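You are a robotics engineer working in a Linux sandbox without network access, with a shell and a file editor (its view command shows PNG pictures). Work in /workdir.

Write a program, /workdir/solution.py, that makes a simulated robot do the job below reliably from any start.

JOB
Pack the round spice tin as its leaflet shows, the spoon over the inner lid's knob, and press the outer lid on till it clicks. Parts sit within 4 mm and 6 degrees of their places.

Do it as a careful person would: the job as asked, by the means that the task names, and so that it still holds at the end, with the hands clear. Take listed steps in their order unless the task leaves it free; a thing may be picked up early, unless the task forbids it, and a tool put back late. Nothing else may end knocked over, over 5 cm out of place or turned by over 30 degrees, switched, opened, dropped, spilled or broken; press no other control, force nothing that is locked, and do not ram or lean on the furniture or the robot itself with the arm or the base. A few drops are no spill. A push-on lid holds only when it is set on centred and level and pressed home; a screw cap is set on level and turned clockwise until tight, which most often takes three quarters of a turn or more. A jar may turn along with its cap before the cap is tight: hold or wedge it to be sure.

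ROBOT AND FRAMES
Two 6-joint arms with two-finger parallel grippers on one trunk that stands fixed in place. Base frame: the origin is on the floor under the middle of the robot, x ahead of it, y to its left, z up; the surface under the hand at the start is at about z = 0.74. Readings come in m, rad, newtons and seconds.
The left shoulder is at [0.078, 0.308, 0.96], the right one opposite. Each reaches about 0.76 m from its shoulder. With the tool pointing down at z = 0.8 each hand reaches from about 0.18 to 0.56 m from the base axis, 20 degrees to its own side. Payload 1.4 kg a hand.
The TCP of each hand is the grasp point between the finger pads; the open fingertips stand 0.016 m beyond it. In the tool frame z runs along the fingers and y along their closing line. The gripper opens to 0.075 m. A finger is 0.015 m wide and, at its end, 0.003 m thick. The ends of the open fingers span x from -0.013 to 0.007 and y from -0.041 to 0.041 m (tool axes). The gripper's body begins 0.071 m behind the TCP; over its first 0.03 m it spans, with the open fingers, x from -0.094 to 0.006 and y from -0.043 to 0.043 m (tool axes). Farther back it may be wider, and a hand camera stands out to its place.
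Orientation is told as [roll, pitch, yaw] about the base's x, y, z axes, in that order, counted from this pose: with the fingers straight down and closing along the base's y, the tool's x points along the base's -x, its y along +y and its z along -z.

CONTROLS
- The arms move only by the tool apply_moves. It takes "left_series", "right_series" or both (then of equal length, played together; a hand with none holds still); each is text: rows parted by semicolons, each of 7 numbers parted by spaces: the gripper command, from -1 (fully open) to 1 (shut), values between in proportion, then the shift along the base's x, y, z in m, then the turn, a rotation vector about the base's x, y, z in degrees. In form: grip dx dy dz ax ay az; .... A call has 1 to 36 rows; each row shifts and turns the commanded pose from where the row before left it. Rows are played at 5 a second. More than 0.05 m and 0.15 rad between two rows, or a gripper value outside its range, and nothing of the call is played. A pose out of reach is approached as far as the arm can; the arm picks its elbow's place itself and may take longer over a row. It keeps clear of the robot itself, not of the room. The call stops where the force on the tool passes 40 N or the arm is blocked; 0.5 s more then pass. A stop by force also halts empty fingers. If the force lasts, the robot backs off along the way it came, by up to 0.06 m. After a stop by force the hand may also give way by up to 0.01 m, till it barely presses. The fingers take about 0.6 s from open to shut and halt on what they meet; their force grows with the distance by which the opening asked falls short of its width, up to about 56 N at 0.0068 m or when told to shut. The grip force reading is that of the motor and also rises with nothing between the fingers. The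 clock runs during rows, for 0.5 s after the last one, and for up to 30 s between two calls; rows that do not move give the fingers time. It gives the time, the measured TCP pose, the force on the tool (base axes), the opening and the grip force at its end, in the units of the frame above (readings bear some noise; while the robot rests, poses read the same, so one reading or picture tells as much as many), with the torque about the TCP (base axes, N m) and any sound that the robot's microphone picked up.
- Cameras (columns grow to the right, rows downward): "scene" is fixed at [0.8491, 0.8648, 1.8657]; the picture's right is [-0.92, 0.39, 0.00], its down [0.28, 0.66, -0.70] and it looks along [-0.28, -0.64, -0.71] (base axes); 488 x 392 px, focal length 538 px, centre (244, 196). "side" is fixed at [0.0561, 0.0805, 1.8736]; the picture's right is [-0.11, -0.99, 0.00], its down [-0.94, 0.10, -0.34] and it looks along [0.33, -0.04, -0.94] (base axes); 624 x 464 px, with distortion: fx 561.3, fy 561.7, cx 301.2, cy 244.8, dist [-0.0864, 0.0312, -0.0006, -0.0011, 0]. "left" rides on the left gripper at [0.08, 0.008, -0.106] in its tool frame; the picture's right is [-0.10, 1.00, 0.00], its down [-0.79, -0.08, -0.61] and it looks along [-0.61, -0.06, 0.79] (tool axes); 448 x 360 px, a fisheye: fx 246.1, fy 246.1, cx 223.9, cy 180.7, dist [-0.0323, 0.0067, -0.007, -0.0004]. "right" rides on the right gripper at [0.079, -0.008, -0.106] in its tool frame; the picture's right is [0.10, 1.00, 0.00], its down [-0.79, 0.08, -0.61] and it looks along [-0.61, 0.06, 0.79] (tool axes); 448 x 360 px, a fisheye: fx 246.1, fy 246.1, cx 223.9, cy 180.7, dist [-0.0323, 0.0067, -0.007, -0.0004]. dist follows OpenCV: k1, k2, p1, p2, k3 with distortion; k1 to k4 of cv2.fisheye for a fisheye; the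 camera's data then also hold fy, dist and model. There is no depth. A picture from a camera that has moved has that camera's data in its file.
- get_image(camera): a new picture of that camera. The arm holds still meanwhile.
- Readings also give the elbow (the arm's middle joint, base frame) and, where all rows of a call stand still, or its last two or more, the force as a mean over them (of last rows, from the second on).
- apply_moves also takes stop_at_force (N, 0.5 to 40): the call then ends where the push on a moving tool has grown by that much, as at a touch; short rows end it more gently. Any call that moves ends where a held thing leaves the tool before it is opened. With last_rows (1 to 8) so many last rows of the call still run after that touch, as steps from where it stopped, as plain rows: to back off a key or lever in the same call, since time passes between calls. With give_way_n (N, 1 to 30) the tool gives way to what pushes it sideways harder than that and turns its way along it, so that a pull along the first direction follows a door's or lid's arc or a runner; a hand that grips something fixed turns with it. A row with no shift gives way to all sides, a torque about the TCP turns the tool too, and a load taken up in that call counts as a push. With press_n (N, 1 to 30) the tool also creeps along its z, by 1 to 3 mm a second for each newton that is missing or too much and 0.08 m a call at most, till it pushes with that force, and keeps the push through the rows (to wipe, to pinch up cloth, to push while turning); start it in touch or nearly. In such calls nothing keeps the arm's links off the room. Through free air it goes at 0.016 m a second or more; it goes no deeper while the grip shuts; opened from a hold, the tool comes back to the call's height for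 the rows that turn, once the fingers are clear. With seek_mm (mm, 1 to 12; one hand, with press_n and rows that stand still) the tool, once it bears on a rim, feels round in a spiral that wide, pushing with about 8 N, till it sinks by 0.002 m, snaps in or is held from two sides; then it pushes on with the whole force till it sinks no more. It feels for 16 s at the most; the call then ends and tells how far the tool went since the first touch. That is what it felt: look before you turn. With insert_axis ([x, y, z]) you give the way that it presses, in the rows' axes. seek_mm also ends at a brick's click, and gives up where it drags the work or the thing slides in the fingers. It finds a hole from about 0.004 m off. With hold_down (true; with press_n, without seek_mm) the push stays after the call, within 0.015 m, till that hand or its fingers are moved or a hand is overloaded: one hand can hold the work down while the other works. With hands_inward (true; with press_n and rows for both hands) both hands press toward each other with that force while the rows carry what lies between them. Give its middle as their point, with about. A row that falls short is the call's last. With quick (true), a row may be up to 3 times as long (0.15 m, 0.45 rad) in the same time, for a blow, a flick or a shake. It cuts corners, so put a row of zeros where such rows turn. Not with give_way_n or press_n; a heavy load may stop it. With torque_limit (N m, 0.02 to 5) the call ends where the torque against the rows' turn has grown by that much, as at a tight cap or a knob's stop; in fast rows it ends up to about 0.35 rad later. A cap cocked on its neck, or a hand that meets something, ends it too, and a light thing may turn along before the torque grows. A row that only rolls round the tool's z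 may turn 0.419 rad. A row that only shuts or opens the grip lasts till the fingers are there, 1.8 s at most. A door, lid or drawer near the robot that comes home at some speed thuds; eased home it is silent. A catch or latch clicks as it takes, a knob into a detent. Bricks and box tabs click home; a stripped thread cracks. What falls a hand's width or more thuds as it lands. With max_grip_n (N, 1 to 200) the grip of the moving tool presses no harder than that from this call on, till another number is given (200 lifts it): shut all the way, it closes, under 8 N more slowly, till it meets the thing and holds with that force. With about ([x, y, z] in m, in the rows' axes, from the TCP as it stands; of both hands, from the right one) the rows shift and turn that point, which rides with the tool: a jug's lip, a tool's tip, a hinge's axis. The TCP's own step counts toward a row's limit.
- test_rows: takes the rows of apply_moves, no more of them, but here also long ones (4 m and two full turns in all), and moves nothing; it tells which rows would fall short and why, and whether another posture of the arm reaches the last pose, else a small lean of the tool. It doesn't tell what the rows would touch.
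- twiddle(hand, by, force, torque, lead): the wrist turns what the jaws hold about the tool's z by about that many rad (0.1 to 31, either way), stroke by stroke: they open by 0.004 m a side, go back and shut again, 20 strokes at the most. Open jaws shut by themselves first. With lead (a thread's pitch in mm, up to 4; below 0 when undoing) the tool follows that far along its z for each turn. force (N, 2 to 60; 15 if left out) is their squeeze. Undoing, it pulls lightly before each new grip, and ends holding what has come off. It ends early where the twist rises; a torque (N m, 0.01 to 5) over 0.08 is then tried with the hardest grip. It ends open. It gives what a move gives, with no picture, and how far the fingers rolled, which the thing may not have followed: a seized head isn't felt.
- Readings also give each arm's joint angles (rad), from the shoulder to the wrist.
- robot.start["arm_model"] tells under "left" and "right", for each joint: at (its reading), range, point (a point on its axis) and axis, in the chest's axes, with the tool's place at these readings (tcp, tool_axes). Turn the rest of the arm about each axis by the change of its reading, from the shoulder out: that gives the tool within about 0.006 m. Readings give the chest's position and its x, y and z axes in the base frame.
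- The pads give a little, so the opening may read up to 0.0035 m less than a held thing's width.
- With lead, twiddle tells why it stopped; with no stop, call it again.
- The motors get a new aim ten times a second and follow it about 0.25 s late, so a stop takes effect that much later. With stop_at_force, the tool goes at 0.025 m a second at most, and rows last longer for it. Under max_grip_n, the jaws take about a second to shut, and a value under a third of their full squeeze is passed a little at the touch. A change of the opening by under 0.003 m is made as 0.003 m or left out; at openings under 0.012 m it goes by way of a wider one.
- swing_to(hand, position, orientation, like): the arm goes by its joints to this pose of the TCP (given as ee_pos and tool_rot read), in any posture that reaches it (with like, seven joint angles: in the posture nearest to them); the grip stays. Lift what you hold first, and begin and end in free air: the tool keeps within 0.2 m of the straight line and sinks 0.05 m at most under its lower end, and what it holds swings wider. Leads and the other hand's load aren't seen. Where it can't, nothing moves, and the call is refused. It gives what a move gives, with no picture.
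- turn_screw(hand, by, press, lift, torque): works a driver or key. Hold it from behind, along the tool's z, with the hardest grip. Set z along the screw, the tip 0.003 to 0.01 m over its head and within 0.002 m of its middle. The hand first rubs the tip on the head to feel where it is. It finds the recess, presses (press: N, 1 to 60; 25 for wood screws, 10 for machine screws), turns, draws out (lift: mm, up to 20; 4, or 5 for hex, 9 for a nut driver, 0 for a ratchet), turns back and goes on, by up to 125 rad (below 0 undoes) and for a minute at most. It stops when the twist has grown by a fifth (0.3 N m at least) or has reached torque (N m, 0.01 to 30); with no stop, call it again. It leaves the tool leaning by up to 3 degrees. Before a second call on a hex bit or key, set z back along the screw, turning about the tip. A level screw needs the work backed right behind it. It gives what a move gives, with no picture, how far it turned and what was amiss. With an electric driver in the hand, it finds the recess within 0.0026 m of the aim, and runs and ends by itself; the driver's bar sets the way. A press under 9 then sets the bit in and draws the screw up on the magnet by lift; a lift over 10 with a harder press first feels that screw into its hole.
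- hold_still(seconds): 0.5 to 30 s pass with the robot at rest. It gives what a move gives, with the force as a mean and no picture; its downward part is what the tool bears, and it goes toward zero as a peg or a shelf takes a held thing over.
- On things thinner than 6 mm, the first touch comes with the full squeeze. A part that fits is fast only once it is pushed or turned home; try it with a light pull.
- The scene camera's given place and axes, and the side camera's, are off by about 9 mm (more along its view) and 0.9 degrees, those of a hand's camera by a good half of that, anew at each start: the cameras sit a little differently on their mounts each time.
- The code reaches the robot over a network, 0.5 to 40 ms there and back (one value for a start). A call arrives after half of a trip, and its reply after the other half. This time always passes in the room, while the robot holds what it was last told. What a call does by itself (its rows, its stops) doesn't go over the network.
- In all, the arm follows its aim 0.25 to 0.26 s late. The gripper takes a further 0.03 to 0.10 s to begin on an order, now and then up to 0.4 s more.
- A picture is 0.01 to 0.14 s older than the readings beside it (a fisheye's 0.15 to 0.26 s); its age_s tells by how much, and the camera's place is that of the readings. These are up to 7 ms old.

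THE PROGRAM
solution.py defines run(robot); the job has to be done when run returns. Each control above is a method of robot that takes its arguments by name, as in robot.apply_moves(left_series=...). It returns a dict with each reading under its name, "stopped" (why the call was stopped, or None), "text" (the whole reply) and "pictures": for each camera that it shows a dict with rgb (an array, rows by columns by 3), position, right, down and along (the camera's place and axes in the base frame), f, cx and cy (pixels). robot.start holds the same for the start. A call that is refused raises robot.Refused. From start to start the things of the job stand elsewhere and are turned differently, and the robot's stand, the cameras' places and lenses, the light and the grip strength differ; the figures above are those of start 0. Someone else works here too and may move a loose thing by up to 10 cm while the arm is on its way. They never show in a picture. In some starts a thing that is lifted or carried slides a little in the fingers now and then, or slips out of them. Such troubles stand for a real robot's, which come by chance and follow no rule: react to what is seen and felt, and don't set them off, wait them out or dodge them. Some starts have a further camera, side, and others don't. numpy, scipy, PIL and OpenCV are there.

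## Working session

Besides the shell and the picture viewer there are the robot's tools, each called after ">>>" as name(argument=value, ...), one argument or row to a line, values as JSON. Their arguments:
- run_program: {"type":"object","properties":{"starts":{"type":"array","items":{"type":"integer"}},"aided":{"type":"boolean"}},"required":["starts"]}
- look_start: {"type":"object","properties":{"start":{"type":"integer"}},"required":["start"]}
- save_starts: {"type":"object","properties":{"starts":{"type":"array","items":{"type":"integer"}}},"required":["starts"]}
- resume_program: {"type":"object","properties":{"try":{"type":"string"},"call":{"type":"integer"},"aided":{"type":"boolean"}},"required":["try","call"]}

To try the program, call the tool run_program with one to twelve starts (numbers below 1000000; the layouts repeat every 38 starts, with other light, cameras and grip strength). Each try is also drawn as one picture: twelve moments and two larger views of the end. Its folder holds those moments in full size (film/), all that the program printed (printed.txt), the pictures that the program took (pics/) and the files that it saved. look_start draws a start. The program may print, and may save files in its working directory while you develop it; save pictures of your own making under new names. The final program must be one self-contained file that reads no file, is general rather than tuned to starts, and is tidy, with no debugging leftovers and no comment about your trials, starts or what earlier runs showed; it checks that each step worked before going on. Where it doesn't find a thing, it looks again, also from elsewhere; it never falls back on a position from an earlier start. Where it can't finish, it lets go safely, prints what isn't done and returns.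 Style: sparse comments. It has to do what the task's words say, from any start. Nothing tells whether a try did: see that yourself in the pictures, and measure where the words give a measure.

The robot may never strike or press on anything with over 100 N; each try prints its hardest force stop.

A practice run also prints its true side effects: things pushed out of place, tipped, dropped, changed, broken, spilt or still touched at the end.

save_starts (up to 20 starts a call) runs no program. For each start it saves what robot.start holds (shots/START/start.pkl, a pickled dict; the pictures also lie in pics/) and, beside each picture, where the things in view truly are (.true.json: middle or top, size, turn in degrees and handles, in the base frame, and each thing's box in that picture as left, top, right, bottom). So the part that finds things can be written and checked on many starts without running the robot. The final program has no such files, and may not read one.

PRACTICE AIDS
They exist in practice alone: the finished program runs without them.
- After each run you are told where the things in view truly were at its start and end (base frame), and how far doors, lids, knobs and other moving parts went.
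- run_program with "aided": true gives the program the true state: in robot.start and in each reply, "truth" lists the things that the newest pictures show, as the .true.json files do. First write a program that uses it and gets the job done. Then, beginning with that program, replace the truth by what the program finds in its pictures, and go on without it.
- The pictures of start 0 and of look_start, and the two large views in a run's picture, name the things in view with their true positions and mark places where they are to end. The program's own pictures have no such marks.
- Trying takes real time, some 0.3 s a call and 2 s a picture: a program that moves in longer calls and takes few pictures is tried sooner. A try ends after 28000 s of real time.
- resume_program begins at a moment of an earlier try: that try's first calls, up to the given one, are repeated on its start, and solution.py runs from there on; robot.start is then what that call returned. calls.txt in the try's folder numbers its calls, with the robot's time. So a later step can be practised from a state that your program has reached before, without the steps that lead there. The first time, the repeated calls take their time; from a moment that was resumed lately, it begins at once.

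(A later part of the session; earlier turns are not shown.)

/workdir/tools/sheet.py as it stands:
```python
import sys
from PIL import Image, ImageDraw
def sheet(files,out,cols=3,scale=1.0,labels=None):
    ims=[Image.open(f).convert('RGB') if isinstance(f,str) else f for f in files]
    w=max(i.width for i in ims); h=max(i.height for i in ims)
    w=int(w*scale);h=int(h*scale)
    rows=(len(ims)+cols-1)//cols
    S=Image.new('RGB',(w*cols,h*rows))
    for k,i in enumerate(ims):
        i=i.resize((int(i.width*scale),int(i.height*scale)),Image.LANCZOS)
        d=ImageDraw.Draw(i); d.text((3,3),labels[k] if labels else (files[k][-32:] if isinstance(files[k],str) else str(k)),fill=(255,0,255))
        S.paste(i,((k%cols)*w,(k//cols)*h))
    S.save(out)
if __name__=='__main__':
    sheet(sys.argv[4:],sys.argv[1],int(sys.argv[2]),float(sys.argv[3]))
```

```bash
cd /workdir; cat src/80_pack.py src/90_run.py; cat exp/dbg.py exp/mix.py
```

```text
# ---------------------------------------------------------------- the job

RING = 0.058
SEATS = {**dict.fromkeys(SPICES, FLOOR), "inner lid": 0.046, "spoon": 0.049, "outer lid": 0.045}
# The leaflet's places around the salt, clockwise from above, and the way that the spoon's bowl points.
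BEARINGS = {name: -k * np.pi / 3 for k, name in enumerate(SPICES) if k}
BEARINGS["spoon"] = BEARINGS["coriander"]
# What has to be seen in its place before a thing goes in.
BEFORE = {**{name: NAMES[1:k] for k, name in enumerate(NAMES)}, "spoon": ["inner lid"], "outer lid": ["spoon"]}


class GaveUp(Exception):
    """A thing could not be packed, though it was tried again and again."""


class Packing(Handling):
    def __init__(self, robot):
        super().__init__(robot)
        self.clicked, self.attempts = False, collections.Counter()

    def ring_turn(self, without=None):
        """The turn of the ring of cups in the tin's frame: as they stand, or at first as suits the arm."""
        ways_out = [cup.local.p[:2] @ rz(BEARINGS[name])[:2, :2] for name, cup in self.scene.spices.items()
                    if name in BEARINGS and name != without and cup.carrier is self.tin]
        if ways_out:
            return bearing(np.sum(ways_out, 0))
        return bearing(self.tin.pose.into(self.tin.pose.p * 2 - shoulder("right"))) - 0.7

    def seat(self, name, counted=False):
        """Where a thing belongs, in the base frame, going by the other cups or with its own place counted."""
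        angle = self.ring_turn(None if counted else name) + BEARINGS.get(name, 0.0)
        xy = RING * along(angle) * (name in BEARINGS and name in SPICES)
        if name == "spoon":
            xy = self.scene.inner.local.p[:2]
        pose = self.tin.pose @ Pose(at(xy, SEATS[name]), rz(angle))
        return Pose(pose.p, rz(bearing(pose.R[:, 0]) if name == "spoon" else 0.0))

    def fetch(self, name):
        """End with the thing in the right hand, held as its seat needs; returns its yaw at the seat."""
        for _ in range(3):
            thing = self.stand_up(name)
            self.locate("tin")
            carry = plan_carry(self.scene, thing, self.seat(name))
            self.take(name, carry)
            if carry.spot is None:
                return carry.yaw
            self.set_down(carry.arm, Pose(carry.spot, rz(carry.yaw)))
        raise Trouble("it cannot be taken the right way")

    def pack(self, name):
        arm, yaw = self.right, self.fetch(name)
        thing, planned = arm.load, self.seat(name)

        def goal():
            seat = self.seat(name)
            if self.tin.doubted or norm(seat.p - planned.p) > 0.02 or name == "spoon" and not self.tin.turn_known:
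                raise Trouble("the tin is no longer where it was")
            return seat if name == "spoon" else Pose(seat.p, rz(yaw))

        if name == "outer lid":
            return self.close(arm, goal)
        edge = (SEATS["inner lid"] + INNER_LID.height if name == "spoon" else TIN.height) - SEATS[name]
        self.go(arm, self.holding(arm, goal().moved((edge + 0.012) * UP)))
        self.watch(arm)
        if name in SPICES:
            inward = at(unit(self.tin.xy - planned.p[:2]), 0) * (name != "salt")
            self.pass_edge(arm, lambda: goal().moved(0.003 * inward), edge, 0.005, 0.0015)
            self.pass_edge(arm, lambda: self.gap(goal()), CUP_HEIGHT, 0.012, 0.001)
        else:
            self.pass_edge(arm, goal, edge, 0.007, 0.0008)
        if self.land(arm, goal, 0.0012, look=name != "inner lid") > 0.007:
            raise Trouble("something is in the way of setting it down")
        self.release(arm, TABLE + SEATS[name], self.tin, 0.006 if name in SPICES else 0.012)

    def gap(self, seat):
        """The place near a seat where a cup has most room between its neighbours and the wall."""
        places = np.vstack([circle(r, 0.0, 16)[:, :2] for r in (0, 0.0007, 0.0014, 0.002, 0.003)]) + seat.p[:2]
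        gaps = [TIN_INSIDE - CUP_RADIUS - np.linalg.norm(places - self.tin.xy, axis=1), np.full(len(places), 0.003)]
        gaps += [np.linalg.norm(places - cup.xy, axis=1) - 2 * CUP_RADIUS for cup in self.scene.cups if cup.carrier is self.tin]
        best = (np.min(gaps, 0) - 0.2 * np.linalg.norm(places - seat.p[:2], axis=1)).argmax()
        return Pose(at(places[best], seat.p[2]), seat.R)

    def offsets(self):
        """How far each packed cup is from its place."""
        return {name: norm(self.seat(name, True).p[:2] - cup.xy) for name, cup in self.scene.spices.items()
                if cup.carrier is self.tin}

    def tidy(self):
        for _ in range(0 if self.scene.inner.carrier else 5):
            name, offset = max(self.offsets().items(), key=lambda item: item[1], default=(None, 0.0))
            if offset < 0.0018:
                return
            self.nudge(name, lambda: self.seat(name))

    def close(self, arm, goal):
        edge, lid = TIN.height - SEATS["outer lid"], arm.load
        # The lid hides the tin from the camera, so the tin is sighted with the lid held beyond it.
        beyond = at(along(heading_of(arm.hand, self.holding(arm, goal()))), 0)
        views = [self.holding(arm, goal().moved(reach * beyond + 0.035 * UP)) for reach in (0.07, 0.05, 0.03, 0.0)]
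        self.go(arm, next((pose for pose in views if arm.strain(pose) < np.inf
                           and Room(self.scene).gaps([pose], hand_points(arm.width))[0] > 0.005), views[-1]))
        self.watch(arm)
        arm.move(self.holding(arm, goal().moved(0.028 * UP)))
        self.align(arm, lambda: goal().moved((edge + 0.004) * UP), 0.0008)
        aim, arm.snapped = np.zeros(3), False
        for _ in range(6):
            arm.move(self.holding(arm, goal().moved(aim - 0.006 * UP)))
            self.watch(arm)
            lean = lid.pose.R[:2, 2]
            if lid.pose.p[2] < goal().p[2] + 0.0035 and norm(lean) < 0.03:
                break
            aim = aim - 0.002 * at(unit(lean), 0)
        for force in (8, 16, 22, 27, 32, 37):
            if not arm.snapped:
                arm.push(arm.reading.out(FINGERTIP), -force * UP)
        self.clicked = arm.snapped
        arm.push(arm.reading.out(FINGERTIP), np.zeros(3))
        self.release(arm, TABLE + SEATS["outer lid"], self.tin, 0.02)
        if not arm.snapped:
            raise Trouble("it did not click")

    def uncover(self):
        """Take the inner lid off again if the cups under it, which show the way for the spoon, may have turned."""
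        if self.scene.inner.carrier is self.tin and not self.scene.spoon.carrier and not self.tin.turn_known:
            self.set_aside("inner lid")
            for cup in self.scene.cups:
                cup.sightings = 0

    def confirm(self, thing):
        """Look at a packed thing till a picture shows it; it is lost if they show that it is not there."""
        for way in (UP, *circle(0.4, 1.0, 3)):
            if thing.sightings:
                return
            self.inspect(self.right, thing.hull.mean(0), way)
        if thing.doubted:
            self.scene.lose(thing)

    def in_place(self, name):
        """Whether the thing is seen in its seat, or so near to it that a cup only needs a nudge."""
        if name == "outer lid":
            return self.clicked
        if self.scene.get(name) and self.scene.get(name).carrier:
            self.confirm(self.scene.get(name))
        thing = self.locate(name)
        miss, limit = twist_between(thing.frame, self.seat(name)), 0.01 if name in SPICES else 0.004
        if norm(miss[:2]) > limit or abs(miss[2]) > 0.004 or norm(miss[3:]) > 0.06:
            return False
        if not thing.carrier:
            seated = Pose(at(thing.xy, TABLE + SEATS[name]), rz(bearing(thing.pose.R[:, 0])))
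            thing.put(seated, slack(0.002, 0.0004, 0.003), self.tin)
        return True

    def see_to(self, name):
        """Pack the thing unless it is in its place, and start afresh whenever a step fails."""
        while True:
            try:
                self.free_hands()
                self.locate("tin")
                if self.in_place(name):
                    return
                if self.attempts[name] < 8:
                    self.stand_up(name)
                    self.locate("tin")
                    self.uncover()
                    for earlier in BEFORE[name]:
                        self.see_to(earlier)
                    self.tidy()
                    self.pack(name)
            except Trouble as trouble:
                print(f"{name}: {trouble}")
                if self.scene.get(name):
                    self.scene.get(name).sightings = 0
            self.attempts[name] += 1
            if self.attempts[name] > 8:
                raise GaveUp(f"the {name} could not be put in its place")

    def run(self):
        for arm in self.scene.arms.values():
            self.calibrate(arm)
        self.survey()
        for name in NAMES[1:]:
            self.see_to(name)

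    def withdraw(self):
        """Leave both hands empty and clear of the things."""
        for step in (self.free_hands, self.free_hands, *[lambda a=arm: self.park(a) for arm in self.scene.arms.values()]):
            try:
                step()
            except Trouble as trouble:
                print(f"On withdrawing: {trouble}")

    def left_to_do(self):
        return [name for name in NAMES[1:] if name == "outer lid" and not self.clicked
                or not (self.scene.get(name) and self.scene.get(name).carrier is self.tin)]

def run(robot):
    job = Packing(robot)
    try:
        job.run()
    except (Trouble, GaveUp, np.linalg.LinAlgError) as trouble:
        print(f"Stopped: {trouble}")
    job.withdraw()
    left = job.left_to_do()
    print("Not packed: " + ", ".join(left) if left else "The tin is packed and its lid has clicked.")
import pickle, time, sys, traceback, resource
TRUE_NAME={'tin':'round spice tin','inner lid':'flat inner lid','outer lid':'deep outer lid','spoon':'brass spice spoon',**{n:n+' cup' for n in SPICES}}
def f1(v): return '['+' '.join('%5.1f'%x for x in v)+']'
class Rec:
    def __init__(s,robot):
        s.r=robot; s.log=[('start',{},s.slim(robot.start))]; s.last=robot.start; s.start=robot.start; s.Refused=robot.Refused; s.truth={}; s.fresh=set(); s.note(robot.start); s.snaps=[]; s.lines=[]; s.job=None; s.name='tin'; s.tin0=s.true('tin')[0][:2] if s.true('tin') else 0
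    def slim(s,out): return {**{k:v for k,v in out.items() if k!='arm_model'},'pictures':{c:{k:v for k,v in p.items() if k!='rgb'} for c,p in out.get('pictures',{}).items()}}
    def note(s,out):
        for t in out.get('truth',[]): s.truth[t['name']]=t
        if 'truth' in out: s.fresh={t['name'] for t in out['truth']}
    def say(s,*a): s.lines.append('%3d '%(len(s.log)-1)+' '.join(map(str,a)))
    def __getattr__(s,n):
        def f(**k):
            out=getattr(s.r,n)(**k); s.log.append((n,k,s.slim(out))); s.note(out)
            if 'left_ee_pos' in out:
                s.last=out; ex=[l for l in out['text'].split('\n') if l and not l.startswith(('left','right','chest','time','picture','truth','head pan','stops so'))]
                if ex and n!='get_image' or out.get('stopped'): s.say('!!',out.get('stopped'),ex)
            return out
        return f
    def true(s,n):
        tr=s.truth.get(TRUE_NAME.get(n))
        if tr:
            yaw=np.radians(tr['yaw']); return at(np.array(tr['centre'][:2])-.0285*(n=='spoon')*along(yaw),tr['foot_top_z'][0]),yaw,tr['tilt']
    def save(s):
        pickle.dump(s.log,open('log.pkl','wb')); pickle.dump(s.snaps,open('snaps.pkl','wb')); open('trace.txt','w').write('\n'.join(s.lines)+'\n')
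def state(S):
    B=S.belief; nm={c:n for n,c in S.spices.items()}; sh={TIN:'tin',**{s:n for n,s in CUPS.items()},INNER_LID:'inner',OUTER_LID:'outer',SPOON:'spoon',LEAFLET:'leaflet'}
    return dict(mean=B.mean.copy(),cov=B.covariance.astype(np.float64),slots=dict(B.slots),
      arms={h:dict(q=a.q,lag=a.lag,width=a.width,mount=(a.mount.p,a.mount.R),reading=(a.reading.p,a.reading.R),load=a.load and a.load.name) for h,a in S.arms.items()},
      things=[dict(key=t.name,name=nm.get(t,t.name),shape=sh[t.shape],rest=(t.rest.p,t.rest.R) if t.known else None,carrier=t.carrier and t.carrier.keys[0],doubted=t.doubted,fallen=t.fallen,sightings=t.sightings,colours=list(t.colours)) for t in S.things+[S.leaflet]])
_look=Scene.look
def look(S,arm,*a,**k):
    rb=S.robot; st=state(S); t0=time.process_time(); v=_look(S,arm,*a,**k); fr=sys._getframe(1); tags=[]
    while fr and len(tags)<3: tags.append(fr.f_code.co_name); fr=fr.f_back
    tag='<'.join(t for t in tags if t not in('run','pack','watch','<genexpr>'))[:22]
    nm={c:n for n,c in S.spices.items()}; st.update(call=len(rb.log)-1,hand=arm.hand,tag=tag,target=rb.name,truth=dict(rb.truth),fresh=set(rb.fresh),after={nm.get(t,t.name):(t.pose.p,t.pose.R,v.match.get(t)) for t in S.things if t.known},cam=(v.camera.p,v.camera.R)); rb.snaps.append(st)
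    t=S.spices.get(rb.name) or next((x for x in S.things if x.name==rb.name),None); txt=''
    if t and t.known and S.tin.known:
        rel=t.pose.p-S.tin.pose.p; txt='%-5s est%s m%.2f/%.2f'%(rb.name[:5],f1(rel*1000),v.match.get(t,-1),v.match.get(S.tin,-1)); tr,tt=rb.true(rb.name),rb.true('tin')
        if t.carrier is arm: txt+=' tilt%.1f'%np.degrees(np.arccos(min(1,t.pose.R[2,2])))
        if tr and tt: txt+=' err%s%s t%d'%(f1((rel-tr[0]+tt[0])*1000),'' if TRUE_NAME[rb.name] in rb.fresh else '(old)',tr[2])+(' yaw%.1f'%np.degrees(wrap(bearing(t.pose.R[:,0])-tr[1])) if t.shape is SPOON else '')
    rb.say(arm.hand[0],'%-22s'%tag,txt,'F%s w%.1f %.1fs'%(f1(arm.force),arm.width*1000,time.process_time()-t0),' '.join('?%s:%.2f'%(nm.get(x,x.name)[:5],v.match[x]) for x in S.things if v.misses(x)))
    return v
Scene.look=look
_pack=Packing.pack
def pack(J,name,*a,**k): J.scene.robot.name=name; return _pack(J,name,*a,**k)
Packing.pack=pack
_plan=plan_carry
def plan_carry(S,t,goal):
    c=_plan(S,t,goal); S.robot.say('PLAN',S.robot.name,c.arm.hand,'cost %.1f pitch %.0f turned %.0f yaw %.0f x %.3f'%(c.cost,np.degrees(c.pitch),np.degrees(c.turned),np.degrees(c.yaw),c.grip.point[0]),'spot',c.spot); return c
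_move=Arm.move
def move(a,*P,**k):
    _move(a,*P,**k); m=a.miss(P[-1])@rz(bearing(a.pose.p-shoulder(a.hand))); a.robot.say('  mv',sys._getframe(1).f_code.co_name[:8],'miss',f1(-m*1000),'z %.0f'%(((a.load.pose.p if a.load else a.pose.out(FINGERTIP))[2]-TABLE)*1000),'Fz %.1f'%a.force[2])
Arm.move=move
_push=Arm.push
def push(a,p,F):
    p0=a.pose.p; _push(a,p,F); a.robot.say('  push',f1(F),'F',f1(a.force),'moved',f1((a.pose.p-p0)*1000))
Arm.push=push
_nudge=Packing.nudge
def nudge(J,name,goal):
    rb=J.scene.robot; keep=rb.name; rb.name=name; cup=J.scene.get(name); rb.say('NUDGE',rb.name,f1((goal().p-cup.pose.p)*1000))
    try: _nudge(J,name,goal)
    finally: rb.name=keep
Packing.nudge=nudge
_ff=Scene.find_fallen
def find_fallen(S,views,name,xy,reach):
    e,pose=_ff(S,views,name,xy,reach); rb=S.robot; tr=rb.truth.get(TRUE_NAME[name]); txt=''
    if tr and rb.true('tin'): txt='err%s true tilt %d'%(f1((pose.out(.021*UP if name in SPICES else np.zeros(3))-S.tin.pose.p+rb.true('tin')[0]-(tr['centre'] if name in SPICES else rb.true(name)[0]))*1000),tr['tilt'])
    print('  fallen',name,len(rb.log),'n%d %.2f tilt %.0f dir %.0f'%(len(views),e,np.degrees(tilt(pose.R)),np.degrees(bearing(pose.R[:,2]))),txt); return e,pose
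Scene.find_fallen=find_fallen
def summary(rb):
    if not rb.true('tin'): return
    tin=rb.true('tin')[0]; P={n:rb.true(n)[0]-tin for n in TRUE_NAME if rb.true(n)}
    ring=[n for n in SPICES if n in BEARINGS and norm(P[n][:2])<.08]; a=bearing(np.sum([P[n][:2]@rz(BEARINGS[n])[:2,:2] for n in ring],0)) if ring else 0
    E={n:norm(P[n][:2]-(RING*along(a+BEARINGS[n]) if n in SPICES and n in BEARINGS else 0))*1000 for n in P if n!='tin'}
    print('ERR',' '.join('%s %.1f'%(n[:3],e) for n,e in E.items()),'spoonyaw %.1f'%np.degrees(wrap(rb.true('spoon')[1]-a-BEARINGS['spoon'])),'z',' '.join('%.0f'%(P[n][2]*1000) for n in ('inner lid','spoon','outer lid')))
def run(robot):
    rb=Rec(robot); t0=time.process_time(); global print; import builtins; plain=builtins.print
    def print(*a,**k): plain(*a,**k); rb.say('>>',*a)
    try: J=rb.job=Packing(rb); main(J,rb) if 'main' in globals() else (J.run(),J.withdraw(),J.left_to_do() and print('LEFT',J.left_to_do()))
    except Exception: print(traceback.format_exc()[-900:])
    finally:
        try: summary(rb)
        except Exception as e: print('no summary',e)
        for l in rb.lines:
            if '!!' in l and 'snap' not in l and 'left the tool' not in l: plain(l[:150])
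        print('tin moved %.0f'%(1000*norm(rb.true('tin')[0][:2]-rb.tin0)) if rb.true('tin') else '','nudges',sum('NUDGE' in l for l in rb.lines),'calls',len(rb.log),'pics',len(rb.snaps),'t %.0f cpu %.0f MB %d'%(rb.last['time_s'],time.process_time()-t0,resource.getrusage(0).ru_maxrss/1024)); rb.save()
def main(J,rb):
    S=J.scene; t=rb.true('tin')[0]; rng=np.random.default_rng(int(abs(t[0]*7919+t[1]*104729)*10+rb.start['right_ee_pos'][0]*1e4)%100000)
    when={469:'inner lid',456:'inner lid',399:'inner lid',466:'spoon',452:'cumin',462:'pepper',461:'spoon'}.get(int(round(t[0]*1000)))
    if not when: return drops(J,rb)
    def shove():
        arm=J.right; arm.open(0.02); room=Room(S,S.tin); best=None
        for _ in range(300):
            a=rng.uniform(0,7); d=at(along(a),0); side=at(along(a+np.pi/2),0)*rng.choice([-.025,.025]); far=rng.uniform(.04,.08)
            end=S.tin.pose.p+d*far; p0=S.tin.pose.p-d*.125+side+.04*UP; p1=p0+d*(far+.03)
            R=tool_axes(bearing(p0-shoulder('right')),.15); P=[Pose(p0,R),Pose(p1,R)]
            others=[x for x in S.things if x.known and not x.carrier and x is not S.tin]
            if all(arm.strain(p)<8 for p in P) and Room(S).gaps(P[:1],hand_points(.02))[0]>.008 and .33<end[0]<.55 and -.25<end[1]<.0 and all(norm(x.xy-end[:2])>.11+x.shape.radius for x in others): best=P; break
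        if not best: return print('NO SHOVE')
        before=rb.true('tin'); J.go(arm,best[0]); arm.move(best[1],step=.006); arm.move(best[1].moved(-d*.02),best[1].moved(-d*.02+.1*UP)); arm.open(); S.picture(arm); after=rb.true('tin')
        print('SHOVE after',when,len(rb.log),f1((after[0]-before[0])*1000),'turned %.0f'%np.degrees(wrap(after[1]-before[1])))
    for arm in S.arms.values(): J.calibrate(arm)
    J.survey()
    try:
        for name in NAMES[1:]:
            J.see_to(name)
            if name==when: shove()
    finally: J.withdraw()
def drops(J,rb):
    S=J.scene; rng=np.random.default_rng(int(abs(rb.true('tin')[0][0]*7919+rb.true('tin')[0][1]*104729)*10)%100000)
    def T(name): t=rb.truth[TRUE_NAME[name]]; return '%s tilt %d'%(f1((np.array(t['centre'])-rb.true('tin')[0])*1000),t['tilt'])
    todo={n:['table','tin'] for n in ('inner lid','spoon','outer lid')}; todo[str(rng.choice(list(SPICES)[2:]))]=['tin']
    real=Packing.pack
    def pack(J,name):
        if not todo.get(name): return real(J,name)
        rb.name=name; mode=todo[name].pop(0); yaw=J.fetch(name); arm=J.right
        if mode=='tin':
            for _ in range(200):
                xy=S.tin.xy+rng.uniform(0,.075)*along(rng.uniform(0,7)); g=Pose(at(xy,TABLE+.075+.01*(name=='outer lid')),rz(bearing(J.seat(name).R[:,0]) if name=='spoon' else yaw))
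                if arm.strain(J.holding(arm,g))<12 and xy[0]>.3: break
            J.go(arm,J.holding(arm,g))
        arm.open(); arm.play([],rest=5); S.picture(arm); print('DROP',name,mode,len(rb.log),T(name)); raise Trouble('test')
    Packing.pack=pack
    try: J.run()
    finally: J.withdraw()
```

```bash
cd /workdir; cat tools/lib.py tools/tr.sh; awk '$1>=560 && $1<=700' runs/023_start52/trace.txt | cut -c1-170 | head -170
```

```text
import glob,pickle,json,sys,time,os
for _f in sorted(glob.glob('/workdir/src/[0-8]*.py')): exec(compile(open(_f).read(),_f,'exec'))
np.set_printoptions(precision=2,suppress=True,linewidth=200)
sys.path.insert(0,'/workdir/tools')
from sheet import sheet
from PIL import Image
def read_pose(r,h): return Pose(r[h+'_ee_pos'],Rotation.from_euler('xyz',r[h+'_tool_rot']).as_matrix()@DOWN_POSE)
def start(s): return pickle.load(open(f'/workdir/shots/{s}/start.pkl','rb'))
def truth(s):
    T={}
    for f in glob.glob(f'/workdir/shots/{s}/pics/*.true.json'):
        for t in json.load(open(f))['things']: T[t['name']]=t
    return T
TRUE_NAME={'tin':'round spice tin','inner lid':'flat inner lid','outer lid':'deep outer lid','spoon':'brass spice spoon',**{n:n+' cup' for n in SPICES}}
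def canvas(pic,k=2,mask=False):
    im=pic.rgb.copy()
    if mask: im[pic.free==0]=im[pic.free==0]*.6+[0,0,90]
    return cv2.resize(im.astype(np.uint8),None,fx=k,fy=k,interpolation=cv2.INTER_CUBIC)
def dots(im,uv,k=2,col=(255,0,255)):
    for u,v in (uv+.5)*k-.5:
        if 0<=u<im.shape[1]-1 and 0<=v<im.shape[0]-1: im[int(v):int(v)+2,int(u):int(u)+2]=col
def overlay(view,k=2):
    im=canvas(view.picture,k); cam=view.camera
    for t,o in view.parts(view.things): dots(im,view.picture.pixels(cam.into(t.pose.out(o.points))),k,(255,0,255) if view.match.get(t,0)>.45 else (0,255,255))
    return Image.fromarray(im)
class Dummy:
    def __init__(s,st): s.start=st
SHAPES=lambda: {'tin':TIN,'inner lid':INNER_LID,'outer lid':OUTER_LID,'spoon':SPOON,**CUPS}
def restore(sn):
    B=Belief(); B.mean,B.covariance,B.slots=sn['mean'].copy(),sn['cov'].copy(),dict(sn['slots'])
    A={}
    for h in SIDE:
        a=A[h]=Arm.__new__(Arm); a.belief,a.hand,a.keys,a.q,a.lag,a.width,a.mount,a.load=B,h,[h],sn['q'],sn['lag'],sn['width'],Pose(*sn['mount']),None
    T={n:Thing(B,n,s) for n,s in SHAPES().items()}
    for n,(p,R,c) in sn['things'].items():
        T[n].rest=Pose(p,R); T[n].carrier=A.get(c) or T.get(c)
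        if c in A: A[c].load=T[n]
    return View(A[sn['h']],Picture(sn['data']),list(T.values())),T
def snaps(run): return pickle.load(open(f'/workdir/runs/{run}/snaps.pkl','rb'))
def true_pose(n,tr):
    yaw=np.radians(tr['yaw']) if n=='spoon' else 0.
    return Pose(at(np.array(tr['centre'][:2])-.0285*(n=='spoon')*along(yaw),tr['foot_top_z'][0]),rz(yaw))
class Lazy(Picture):
    last=[None]
    def __getattr__(s,n):
        if n not in('rgb','smooth','level'): raise AttributeError(n)
        if s.last[0] is not s: rgb=s.rgb8.astype(np.float32); s.last[:]=[s,dict(rgb=rgb,smooth=cv2.GaussianBlur(rgb,(0,0),.7),level=cv2.GaussianBlur(rgb,(0,0),3.)+14)]
        return s.last[1][n]
def anch(pattern='*'):
    D=[]
    for f in sorted(glob.glob(f'/tmp/anch_{pattern}.pkl')):
        for i,d in enumerate(pickle.load(open(f,'rb'))):
            p=Lazy.__new__(Lazy); p.__dict__=d['pic']; d['pic']=p; d['cam']=Pose(*d['cam']); d['id']=f[10:-4]+':%d'%i; D.append(d)
    return D
def world(d):
    B=Belief(); W={}
    for n,s in SHAPES().items():
        if TRUE_NAME[n] in d['T']: W[n]=Thing(B,n,s); W[n].put(true_pose(n,d['T'][TRUE_NAME[n]]),slack())
    return W
def unwrap(d,W,n,radii,z,k=180):
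    """picture sampled on circles of the thing"""
    P=np.stack([circle(r,z,k) for r in radii]); return sample(d['pic'].rgb,d['pic'].pixels(d['cam'].into(W[n].pose.out(P))))
def crop(d,p,size,k=4):
    C=d['cam'].into(p); uv=d['pic'].pixels(C); h=max(12,size/norm(C)*246); M=np.array([[2*h/200,0,uv[0]-h],[0,2*h/200,uv[1]-h]])
    return cv2.warpAffine(d['pic'].rgb,M,(200,200),flags=cv2.INTER_CUBIC|cv2.WARP_INVERSE_MAP).clip(0,255).astype(np.uint8),M
SH={'tin':TIN,'cup':CUPS['cumin'],'white':CUPS['salt'],**CUPS,'inner':INNER_LID,'outer':OUTER_LID,'spoon':SPOON,'leaflet':LEAFLET}
_logs={}
def log(run):
    if run not in _logs: _logs[run]=pickle.load(open(f'/workdir/runs/{run}/log.pkl','rb'))
    return _logs[run]
_pics={}
def reply(run,call):
    L=log(run)
    if run not in _pics:
        fs=sorted((f for f in glob.glob(f'/workdir/runs/{run}/pics/*.png') if not os.path.basename(f).startswith('000')),key=lambda f:int(os.path.basename(f).split('_')[0]))
        cs=[i for i,l in enumerate(L) if i and l[2].get('pictures')]; assert len(fs)>=len(cs),(len(fs),len(cs)); _pics[run]=dict(zip(cs,fs[len(fs)-len(cs):]))
    r=dict(L[call][2]); r['pictures']={c:{**p,'rgb':np.array(Image.open(_pics[run][call] if call else f'/workdir/runs/{run}/pics/000_{c}.png').convert('RGB'))} for c,p in r['pictures'].items()}; return r
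class Replay:
    def __init__(s,st): s.start=st
    def get_image(s,camera): return s.reply
def scene_of(run,sn):
    rb=Replay(reply(run,0)); S=Scene(rb); B=S.belief; B.mean,B.covariance,B.slots=sn['mean'].copy(),sn['cov'].copy(),dict(sn['slots']); rb.reply=reply(run,sn['call']); by=dict(S.arms); by.update({t.name:t for t in S.things+[S.leaflet]})
    for d in sn['things']:
        if d['key'] not in by: c=by[d['key']]=Thing(B,d['key'],SH[d['shape']]); S.cups.append(c); S.things.append(c)
    for d in sn['things']:
        t=by[d['key']]; t.rest=d['rest'] and Pose(*d['rest']); t.carrier=by.get(d['carrier']); t.fallen=d.get('fallen',False); t.doubted,t.sightings,t.colours=d['doubted'],d['sightings'],list(d['colours'])
        if d['name'] in SPICES: S.spices[d['name']]=t; t.shape=CUPS[d['name']]
    for h,d in sn['arms'].items():
        a=S.arms[h]; a.q,a.lag,a.width,a.mount,a.reading,a.load=d['q'],d['lag'],d['width'],Pose(*d['mount']),Pose(*d['reading']),by.get(d['load']); a.target=a.pose
    S.numbers=itertools.count(1000); return S,S.arms[sn['hand']]
def snap(run,call): return next(s for s in snaps(run) if s['call']>=call)
#!/bin/bash
# tr.sh RUN from to [nomv]
awk -v a=$2 -v b=$3 '$1+0>=a && $1+0<=b && $1 ~ /^[0-9]+$/' /workdir/runs/$1/trace.txt | { if [ -n "$4" ]; then grep -v '   mv '; else cat; fi; } | cut -c1-175
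560   mv settle miss [ -0.3  -1.6  -0.7] z 55 Fz -0.4
562   mv take miss [ -0.4  -0.3  -0.2] z 76 Fz -1.5
563 r take<set_aside         outer est[-101.9 309.6   0.8] m0.97/0.70 err[  1.1   0.6   0.8] t0 F[  0.0   0.3  -1.5] w28.4 0.5s 
564   mv travel miss [  4.2  -5.1  -2.7] z 53 Fz 0.3
565 r set_down<set_aside     outer est[-101.8 309.6   0.8] m-1.00/0.66 err[  1.2   0.6   0.8] t0 F[  0.2  -0.1   0.3] w28.4 0.3s 
566   mv land miss [  3.8   2.2  -2.7] z 3 Fz 0.4
567 r land<set_down          outer est[-101.8 309.6   0.8] m-1.00/0.61 err[  1.2   0.6   0.8] t0 F[  0.0  -0.5   0.4] w28.4 0.3s 
568   mv land miss [  6.1   1.1   1.3] z 2 Fz -2.0
570   mv release miss [  3.2  -1.0   2.0] z 64 Fz -1.2
571 r release<set_down<set_a outer est[-101.8 309.6   0.8] m-1.00/0.90 err[  1.2   0.6   0.8] t0 F[  0.2   0.0  -1.2] w46.4 0.3s 
573   mv travel miss [ -1.5  -1.7   2.4] z 120 Fz -0.3
574 r check<take<set_aside   outer est[-101.7 309.6   0.7] m-1.00/0.68 err[  1.3   0.6   0.7] t0 F[ -2.3  -0.5  -0.3] w42.3 0.5s 
575   mv take miss [ -0.6  -0.6   0.5] z 78 Fz 0.2
576 r check<take<set_aside   outer est[-101.6 309.6   0.7] m-1.00/0.47 err[  1.4   0.6   0.7] t0 F[ -0.3   0.7   0.2] w42.3 0.5s 
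577   mv take miss [ -3.3  -0.5   0.0] z 56 Fz 0.5
578   mv settle miss [ -2.3  -0.1   0.6] z 56 Fz -0.4
580   mv take miss [ -5.4  -0.6  -6.0] z 67 Fz -1.3
581 r take<set_aside         outer est[-101.6 309.6   0.7] m-1.00/0.75 err[  1.4   0.6   0.7] t0 F[ -0.3   0.1  -1.3] w15.0 0.3s 
582   mv travel miss [ -4.0  -0.8  -9.9] z 46 Fz -0.2
583 r set_down<set_aside     outer est[-101.6 309.6   0.7] m1.00/0.91 err[  1.4   0.6   0.7] t0 F[ -0.4  -0.2  -0.2] w15.0 1.1s 
584   mv land miss [ -3.7  -1.4  -6.6] z -0 Fz 5.9
585 r land<set_down          outer est[-101.6 309.6   0.7] m0.60/0.98 err[  1.4   0.6   0.7] t0 F[ -2.1   0.1   5.9] w15.0 0.1s 
586   mv land miss [ -1.7  -1.3  -0.9] z 1 Fz 1.7
588   mv release miss [ -0.3  -0.1  -4.5] z 60 Fz -1.0
589 r release<set_down<set_a outer est[-101.8 309.6   0.8] m1.00/0.93 err[  1.2   0.6   0.8] t0 F[  0.4  -0.8  -1.0] w33.0 0.2s 
590   mv travel miss [ -1.3  -2.4   6.8] z 142 Fz 0.3
591 r look_from<inspect<conf outer est[-101.9 309.6   0.7] m-1.00/0.89 err[  1.1   0.6   0.7] t0 F[ -2.6  -0.7   0.3] w33.0 0.5s ?coria:0.44
593   mv travel miss [ -0.4  -3.4  -3.4] z 129 Fz 0.0
594 r look_from<inspect<conf outer est[-102.0 309.6   0.7] m-1.00/0.92 err[  1.0   0.6   0.7] t0 F[  1.8   0.4   0.0] w33.0 0.4s 
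596   mv travel miss [ -2.0   3.7  -0.6] z 130 Fz 0.5
597 r look_from<inspect<conf outer est[-102.1 309.5   0.7] m-1.00/0.80 err[  0.9   0.5   0.7] t0 F[  1.9   0.7   0.5] w33.0 0.2s 
598   mv travel miss [ -1.6   2.5   1.1] z 118 Fz -0.5
599 r look_from<inspect<conf outer est[-102.1 309.6   0.7] m-1.00/0.92 err[  0.9   0.6   0.7] t0 F[ -2.5  -0.8  -0.5] w33.0 0.2s 
601   mv travel miss [ -2.7   2.3  -3.9] z 127 Fz 0.0
602 r look_from<inspect<conf outer est[-102.1 309.6   0.8] m0.93/0.76 err[  0.9   0.6   0.8] t0 F[  1.7   0.2   0.0] w33.0 0.3s 
602 PLAN inner lid right cost 2.0 pitch 15 turned 5 yaw 22 x 0.000 spot None
604   mv travel miss [ -0.7   0.5  -8.2] z 62 Fz 0.9
605 r check<take<fetch       inner est[-172.5 -163.9   1.2] m1.00/0.86 err[  0.5   0.1   1.2] t0 F[  0.2  -0.3   0.9] w41.8 0.2s 
606   mv take miss [ -0.3  -0.2  -6.9] z 24 Fz 0.8
607 r check<take<fetch       inner est[-172.5 -163.9   1.2] m1.00/0.98 err[  0.5   0.1   1.2] t0 F[ -0.2   1.0   0.8] w41.8 0.1s 
608   mv settle miss [  0.3  -0.5  -3.3] z 27 Fz -1.3
609   mv take miss [ -2.0  -1.0  -3.3] z 5 Fz 7.4
610   mv settle miss [ -2.2  -1.1  -3.2] z 5 Fz -0.7
611   mv settle miss [ -0.6  -1.1  -1.6] z 7 Fz 0.4
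613   mv take miss [ -4.2  -0.1  -3.6] z 69 Fz -1.9
614 r take<fetch             inner est[-177.1 -164.3  69.5] m0.98/0.87 tilt0.2 err[  0.9   0.7   2.5] t1 F[  1.0  -0.1  -1.9] w15.0 0.2s 
615   mv travel miss [ -4.3  -1.5  -4.4] z 63 Fz 0.3
616 r                        inner est[ -2.9  -3.8  63.1] m0.86/1.00 tilt1.3 err[  0.1   0.2   3.1] t2 F[  0.5   0.4   0.3] w15.0 0.1s 
617   mv settle miss [ -5.7  -1.6  -2.5] z 58 Fz -1.2
618   mv settle miss [ -1.7  -1.5  -1.2] z 59 Fz -0.9
619   mv settle miss [ -0.2  -1.5  -0.4] z 60 Fz -1.5
620   mv settle miss [ -2.7  -1.5   0.6] z 61 Fz -1.3
621 r align<pass_edge        inner est[ -2.4  -1.6  61.6] m0.82/0.72 tilt0.9 err[ -0.4   0.4   2.6] t1 F[ -0.8  -0.7  -1.3] w15.0 0.1s 
622   mv settle miss [ -0.5  -1.2  -0.3] z 60 Fz -1.4
623   mv settle miss [  1.0  -1.1   1.8] z 62 Fz -1.6
624   mv settle miss [  0.7  -1.2   1.2] z 61 Fz -0.3
625   mv settle miss [ -1.8  -1.1  -3.7] z 57 Fz -0.6
626 r align<pass_edge        inner est[ -1.8  -1.5  57.8] m0.87/0.90 tilt0.6 err[ -0.8   0.5   1.8] t0 F[  0.7   0.4  -0.6] w15.0 0.1s 
627   mv settle miss [ -1.3  -0.7  -0.1] z 60 Fz -1.4
628   mv settle miss [ -1.2  -0.7  -0.5] z 60 Fz -1.4
629   mv settle miss [ -0.9  -0.7  -0.4] z 60 Fz -1.1
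630   mv settle miss [ -0.7  -0.7  -0.4] z 60 Fz -1.1
631 r align<pass_edge        inner est[ -0.3  -0.9  60.5] m0.77/0.88 tilt0.4 err[ -0.3   0.1   1.5] t0 F[ -0.3   0.6  -1.1] w15.0 0.1s 
632   mv pass_edg miss [ -0.8  -0.7  -1.3] z 47 Fz 1.1
633   mv land miss [  0.9  -0.7   1.3] z 47 Fz -0.2
635   mv release miss [ -2.7   0.2   0.7] z 109 Fz -1.1
636 r release                inner est[  1.4   0.0  47.2] m0.89/0.82 err[  0.4   0.0   1.2] t0 F[  1.5  -0.1  -1.1] w26.9 0.1s 
636 PLAN spoon right cost 9.4 pitch 20 turned 0 yaw 37 x 0.024 spot None
638   mv travel miss [  1.8   0.7  -1.9] z 60 Fz 0.2
639 r check<take<fetch       spoon est[-30.8 -223.2   0.7] m0.95/-1.00 err[  1.8   0.9   0.7] t0 yaw-0.6 F[  0.0  -0.4   0.2] w29.9 0.1s 
640   mv take miss [  3.5  -0.3  -1.5] z 20 Fz 0.8
641 r check<take<fetch       spoon est[-30.8 -223.2   0.7] m0.92/-1.00 err[  1.7   0.9   0.7] t0 yaw-0.6 F[ -0.1  -0.3   0.8] w29.9 0.1s 
642   mv settle miss [  3.0  -1.5  -0.7] z 21 Fz -0.7
643   mv settle miss [  3.2  -0.1  -0.5] z 21 Fz -0.3
644   mv settle miss [  2.0  -0.2  -1.3] z 21 Fz -1.3
645   mv take miss [  4.4  -0.2   0.4] z 2 Fz 7.8
646   mv settle miss [  6.1  -0.3   0.9] z 3 Fz 1.5
647   mv settle miss [  5.7  -0.2   0.8] z 3 Fz 1.3
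648   mv settle miss [  6.3  -0.1   0.8] z 3 Fz 1.2
649   mv settle miss [  5.2  -0.1   0.8] z 3 Fz 0.3
649 >> spoon: the fingers did not get around it
650   mv travel miss [  3.0  -0.5  -7.0] z 121 Fz 0.7
651 r look_from<inspect<sear spoon est[-31.0 -223.3   0.7] m0.96/0.89 err[  1.6   0.8   0.7] t0 yaw-0.5 F[  2.7   0.6   0.7] w29.9 0.4s 
653   mv travel miss [  4.2   0.3  -1.3] z 129 Fz 0.2
654 r look_from<inspect<sear spoon est[-31.0 -223.3   0.8] m0.91/0.50 err[  1.5   0.8   0.8] t0 yaw-0.5 F[ -0.4   0.1   0.2] w29.9 0.3s 
654 PLAN spoon right cost 9.3 pitch 20 turned 0 yaw 37 x 0.024 spot None
656   mv travel miss [  3.0   3.1  -5.8] z 56 Fz 0.6
657 r check<take<fetch       spoon est[-31.1 -223.3   0.7] m0.98/-1.00 err[  1.5   0.8   0.7] t0 yaw-0.5 F[ -0.5  -0.3   0.6] w29.9 0.1s 
658   mv take miss [  3.7   2.2  -5.6] z 16 Fz 0.0
659 r check<take<fetch       spoon est[-31.1 -223.3   0.8] m0.95/-1.00 err[  1.4   0.8   0.8] t0 yaw-0.5 F[  0.1   0.6   0.0] w29.9 0.1s 
660   mv settle miss [  5.4   0.5  -4.6] z 17 Fz -0.6
661   mv settle miss [  6.1   0.2  -3.6] z 18 Fz -0.6
662   mv settle miss [  7.3   0.2  -2.9] z 19 Fz -0.2
663   mv take miss [  8.7   0.2   0.2] z 2 Fz 6.2
664   mv settle miss [ 10.7   0.1   0.9] z 3 Fz 0.6
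665   mv settle miss [ 10.7   0.1   0.8] z 3 Fz 0.0
666   mv settle miss [ 11.6   0.0   1.3] z 3 Fz 0.4
667   mv settle miss [ 11.5   0.4   1.2] z 3 Fz -0.6
667 >> spoon: the fingers did not get around it
668   mv travel miss [  7.5  -0.5  -5.5] z 122 Fz -0.1
669 r look_from<inspect<sear spoon est[-27.6 -222.9   0.8] m0.91/1.00 err[  0.3  -0.5   0.8] t0 yaw0.3 F[  1.9   0.3  -0.1] w29.9 0.6s 
670   mv travel miss [  8.3   0.8  -4.4] z 126 Fz -0.5
671 r look_from<inspect<sear spoon est[-27.5 -222.9   0.8] m0.95/0.86 err[  0.4  -0.6   0.8] t0 yaw0.2 F[  1.4   0.2  -0.5] w29.9 0.3s 
671 PLAN spoon right cost 9.3 pitch 20 turned 0 yaw 37 x 0.024 spot None
673   mv travel miss [  9.2   3.6  -3.5] z 58 Fz 0.8
674 r check<take<fetch       spoon est[-27.5 -222.8   0.7] m0.93/-1.00 err[  0.4  -0.5   0.7] t0 yaw0.2 F[  0.0   0.2   0.8] w29.9 0.1s 
675   mv take miss [  8.2   0.5  -4.5] z 17 Fz 1.2
676 r check<take<fetch       spoon est[-27.5 -222.9   0.7] m0.92/-1.00 err[  0.4  -0.6   0.7] t0 yaw0.2 F[  0.1   0.3   1.2] w29.9 0.1s 
677   mv settle miss [  8.2   0.4  -4.3] z 18 Fz -1.1
678   mv settle miss [  8.7   0.1  -3.6] z 18 Fz -1.1
679   mv settle miss [ 10.3   0.1  -2.2] z 20 Fz -0.2
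680   mv take miss [ 16.1   0.3   9.4] z 11 Fz 8.9
680 >> spoon: the fingers did not get around it
681   mv travel miss [  7.7  -0.2  -5.3] z 123 Fz -0.6
682 r look_from<inspect<sear spoon est[-27.4 -223.0   0.8] m0.98/1.00 err[  0.5  -0.6   0.8] t0 yaw0.2 F[  0.9  -0.5  -0.6] w29.9 0.4s 
683   mv travel miss [  8.4   1.5  -5.1] z 125 Fz 0.4
684 r look_from<inspect<sear spoon est[-27.4 -222.9   0.8] m0.93/0.96 err[  0.6  -0.5   0.8] t0 yaw0.2 F[  1.1  -0.7   0.4] w29.9 0.3s 
684 PLAN spoon right cost 9.6 pitch 20 turned 0 yaw 37 x 0.024 spot None
686   mv travel miss [  6.9   1.4  -4.8] z 57 Fz 1.6
687 r check<take<fetch       spoon est[-27.4 -222.9   0.8] m0.97/-1.00 err[  0.6  -0.5   0.8] t0 yaw0.3 F[ -0.3   0.7   1.6] w29.9 0.1s 
688   mv take miss [  6.8   0.3  -6.4] z 16 Fz 0.9
689 r check<take<fetch       spoon est[-27.3 -222.9   0.8] m0.94/-1.00 err[  0.6  -0.6   0.8] t0 yaw0.2 F[  0.7  -0.5   0.9] w29.9 0.1s 
690   mv settle miss [  6.8  -0.0  -5.9] z 16 Fz -0.3
691   mv settle miss [  7.1   0.0  -6.1] z 16 Fz -0.6
692   mv settle miss [  5.6   1.0  -5.5] z 16 Fz -0.9
693   mv take miss [  9.2   0.6   0.1] z 2 Fz 6.1
694   mv settle miss [ 11.4   0.5   1.2] z 3 Fz 0.1
695   mv settle miss [ 12.2   0.3   1.1] z 3 Fz 0.5
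696   mv settle miss [ 11.8   0.4   0.9] z 3 Fz 0.8
697   mv settle miss [ 12.9   0.4   1.9] z 4 Fz -0.4
697 >> spoon: the fingers did not get around it
698   mv travel miss [  8.1  -0.9  -6.5] z 121 Fz -0.3
699 r look_from<inspect<sear spoon est[-21.9 -223.1   0.8] m0.96/0.89 err[  0.2   0.1   0.8] t0 yaw-0.1 F[  2.2   0.6  -0.3] w29.9 0.6s 
700   mv travel miss [  9.8  -0.5  -5.0] z 127 Fz 0.8
```

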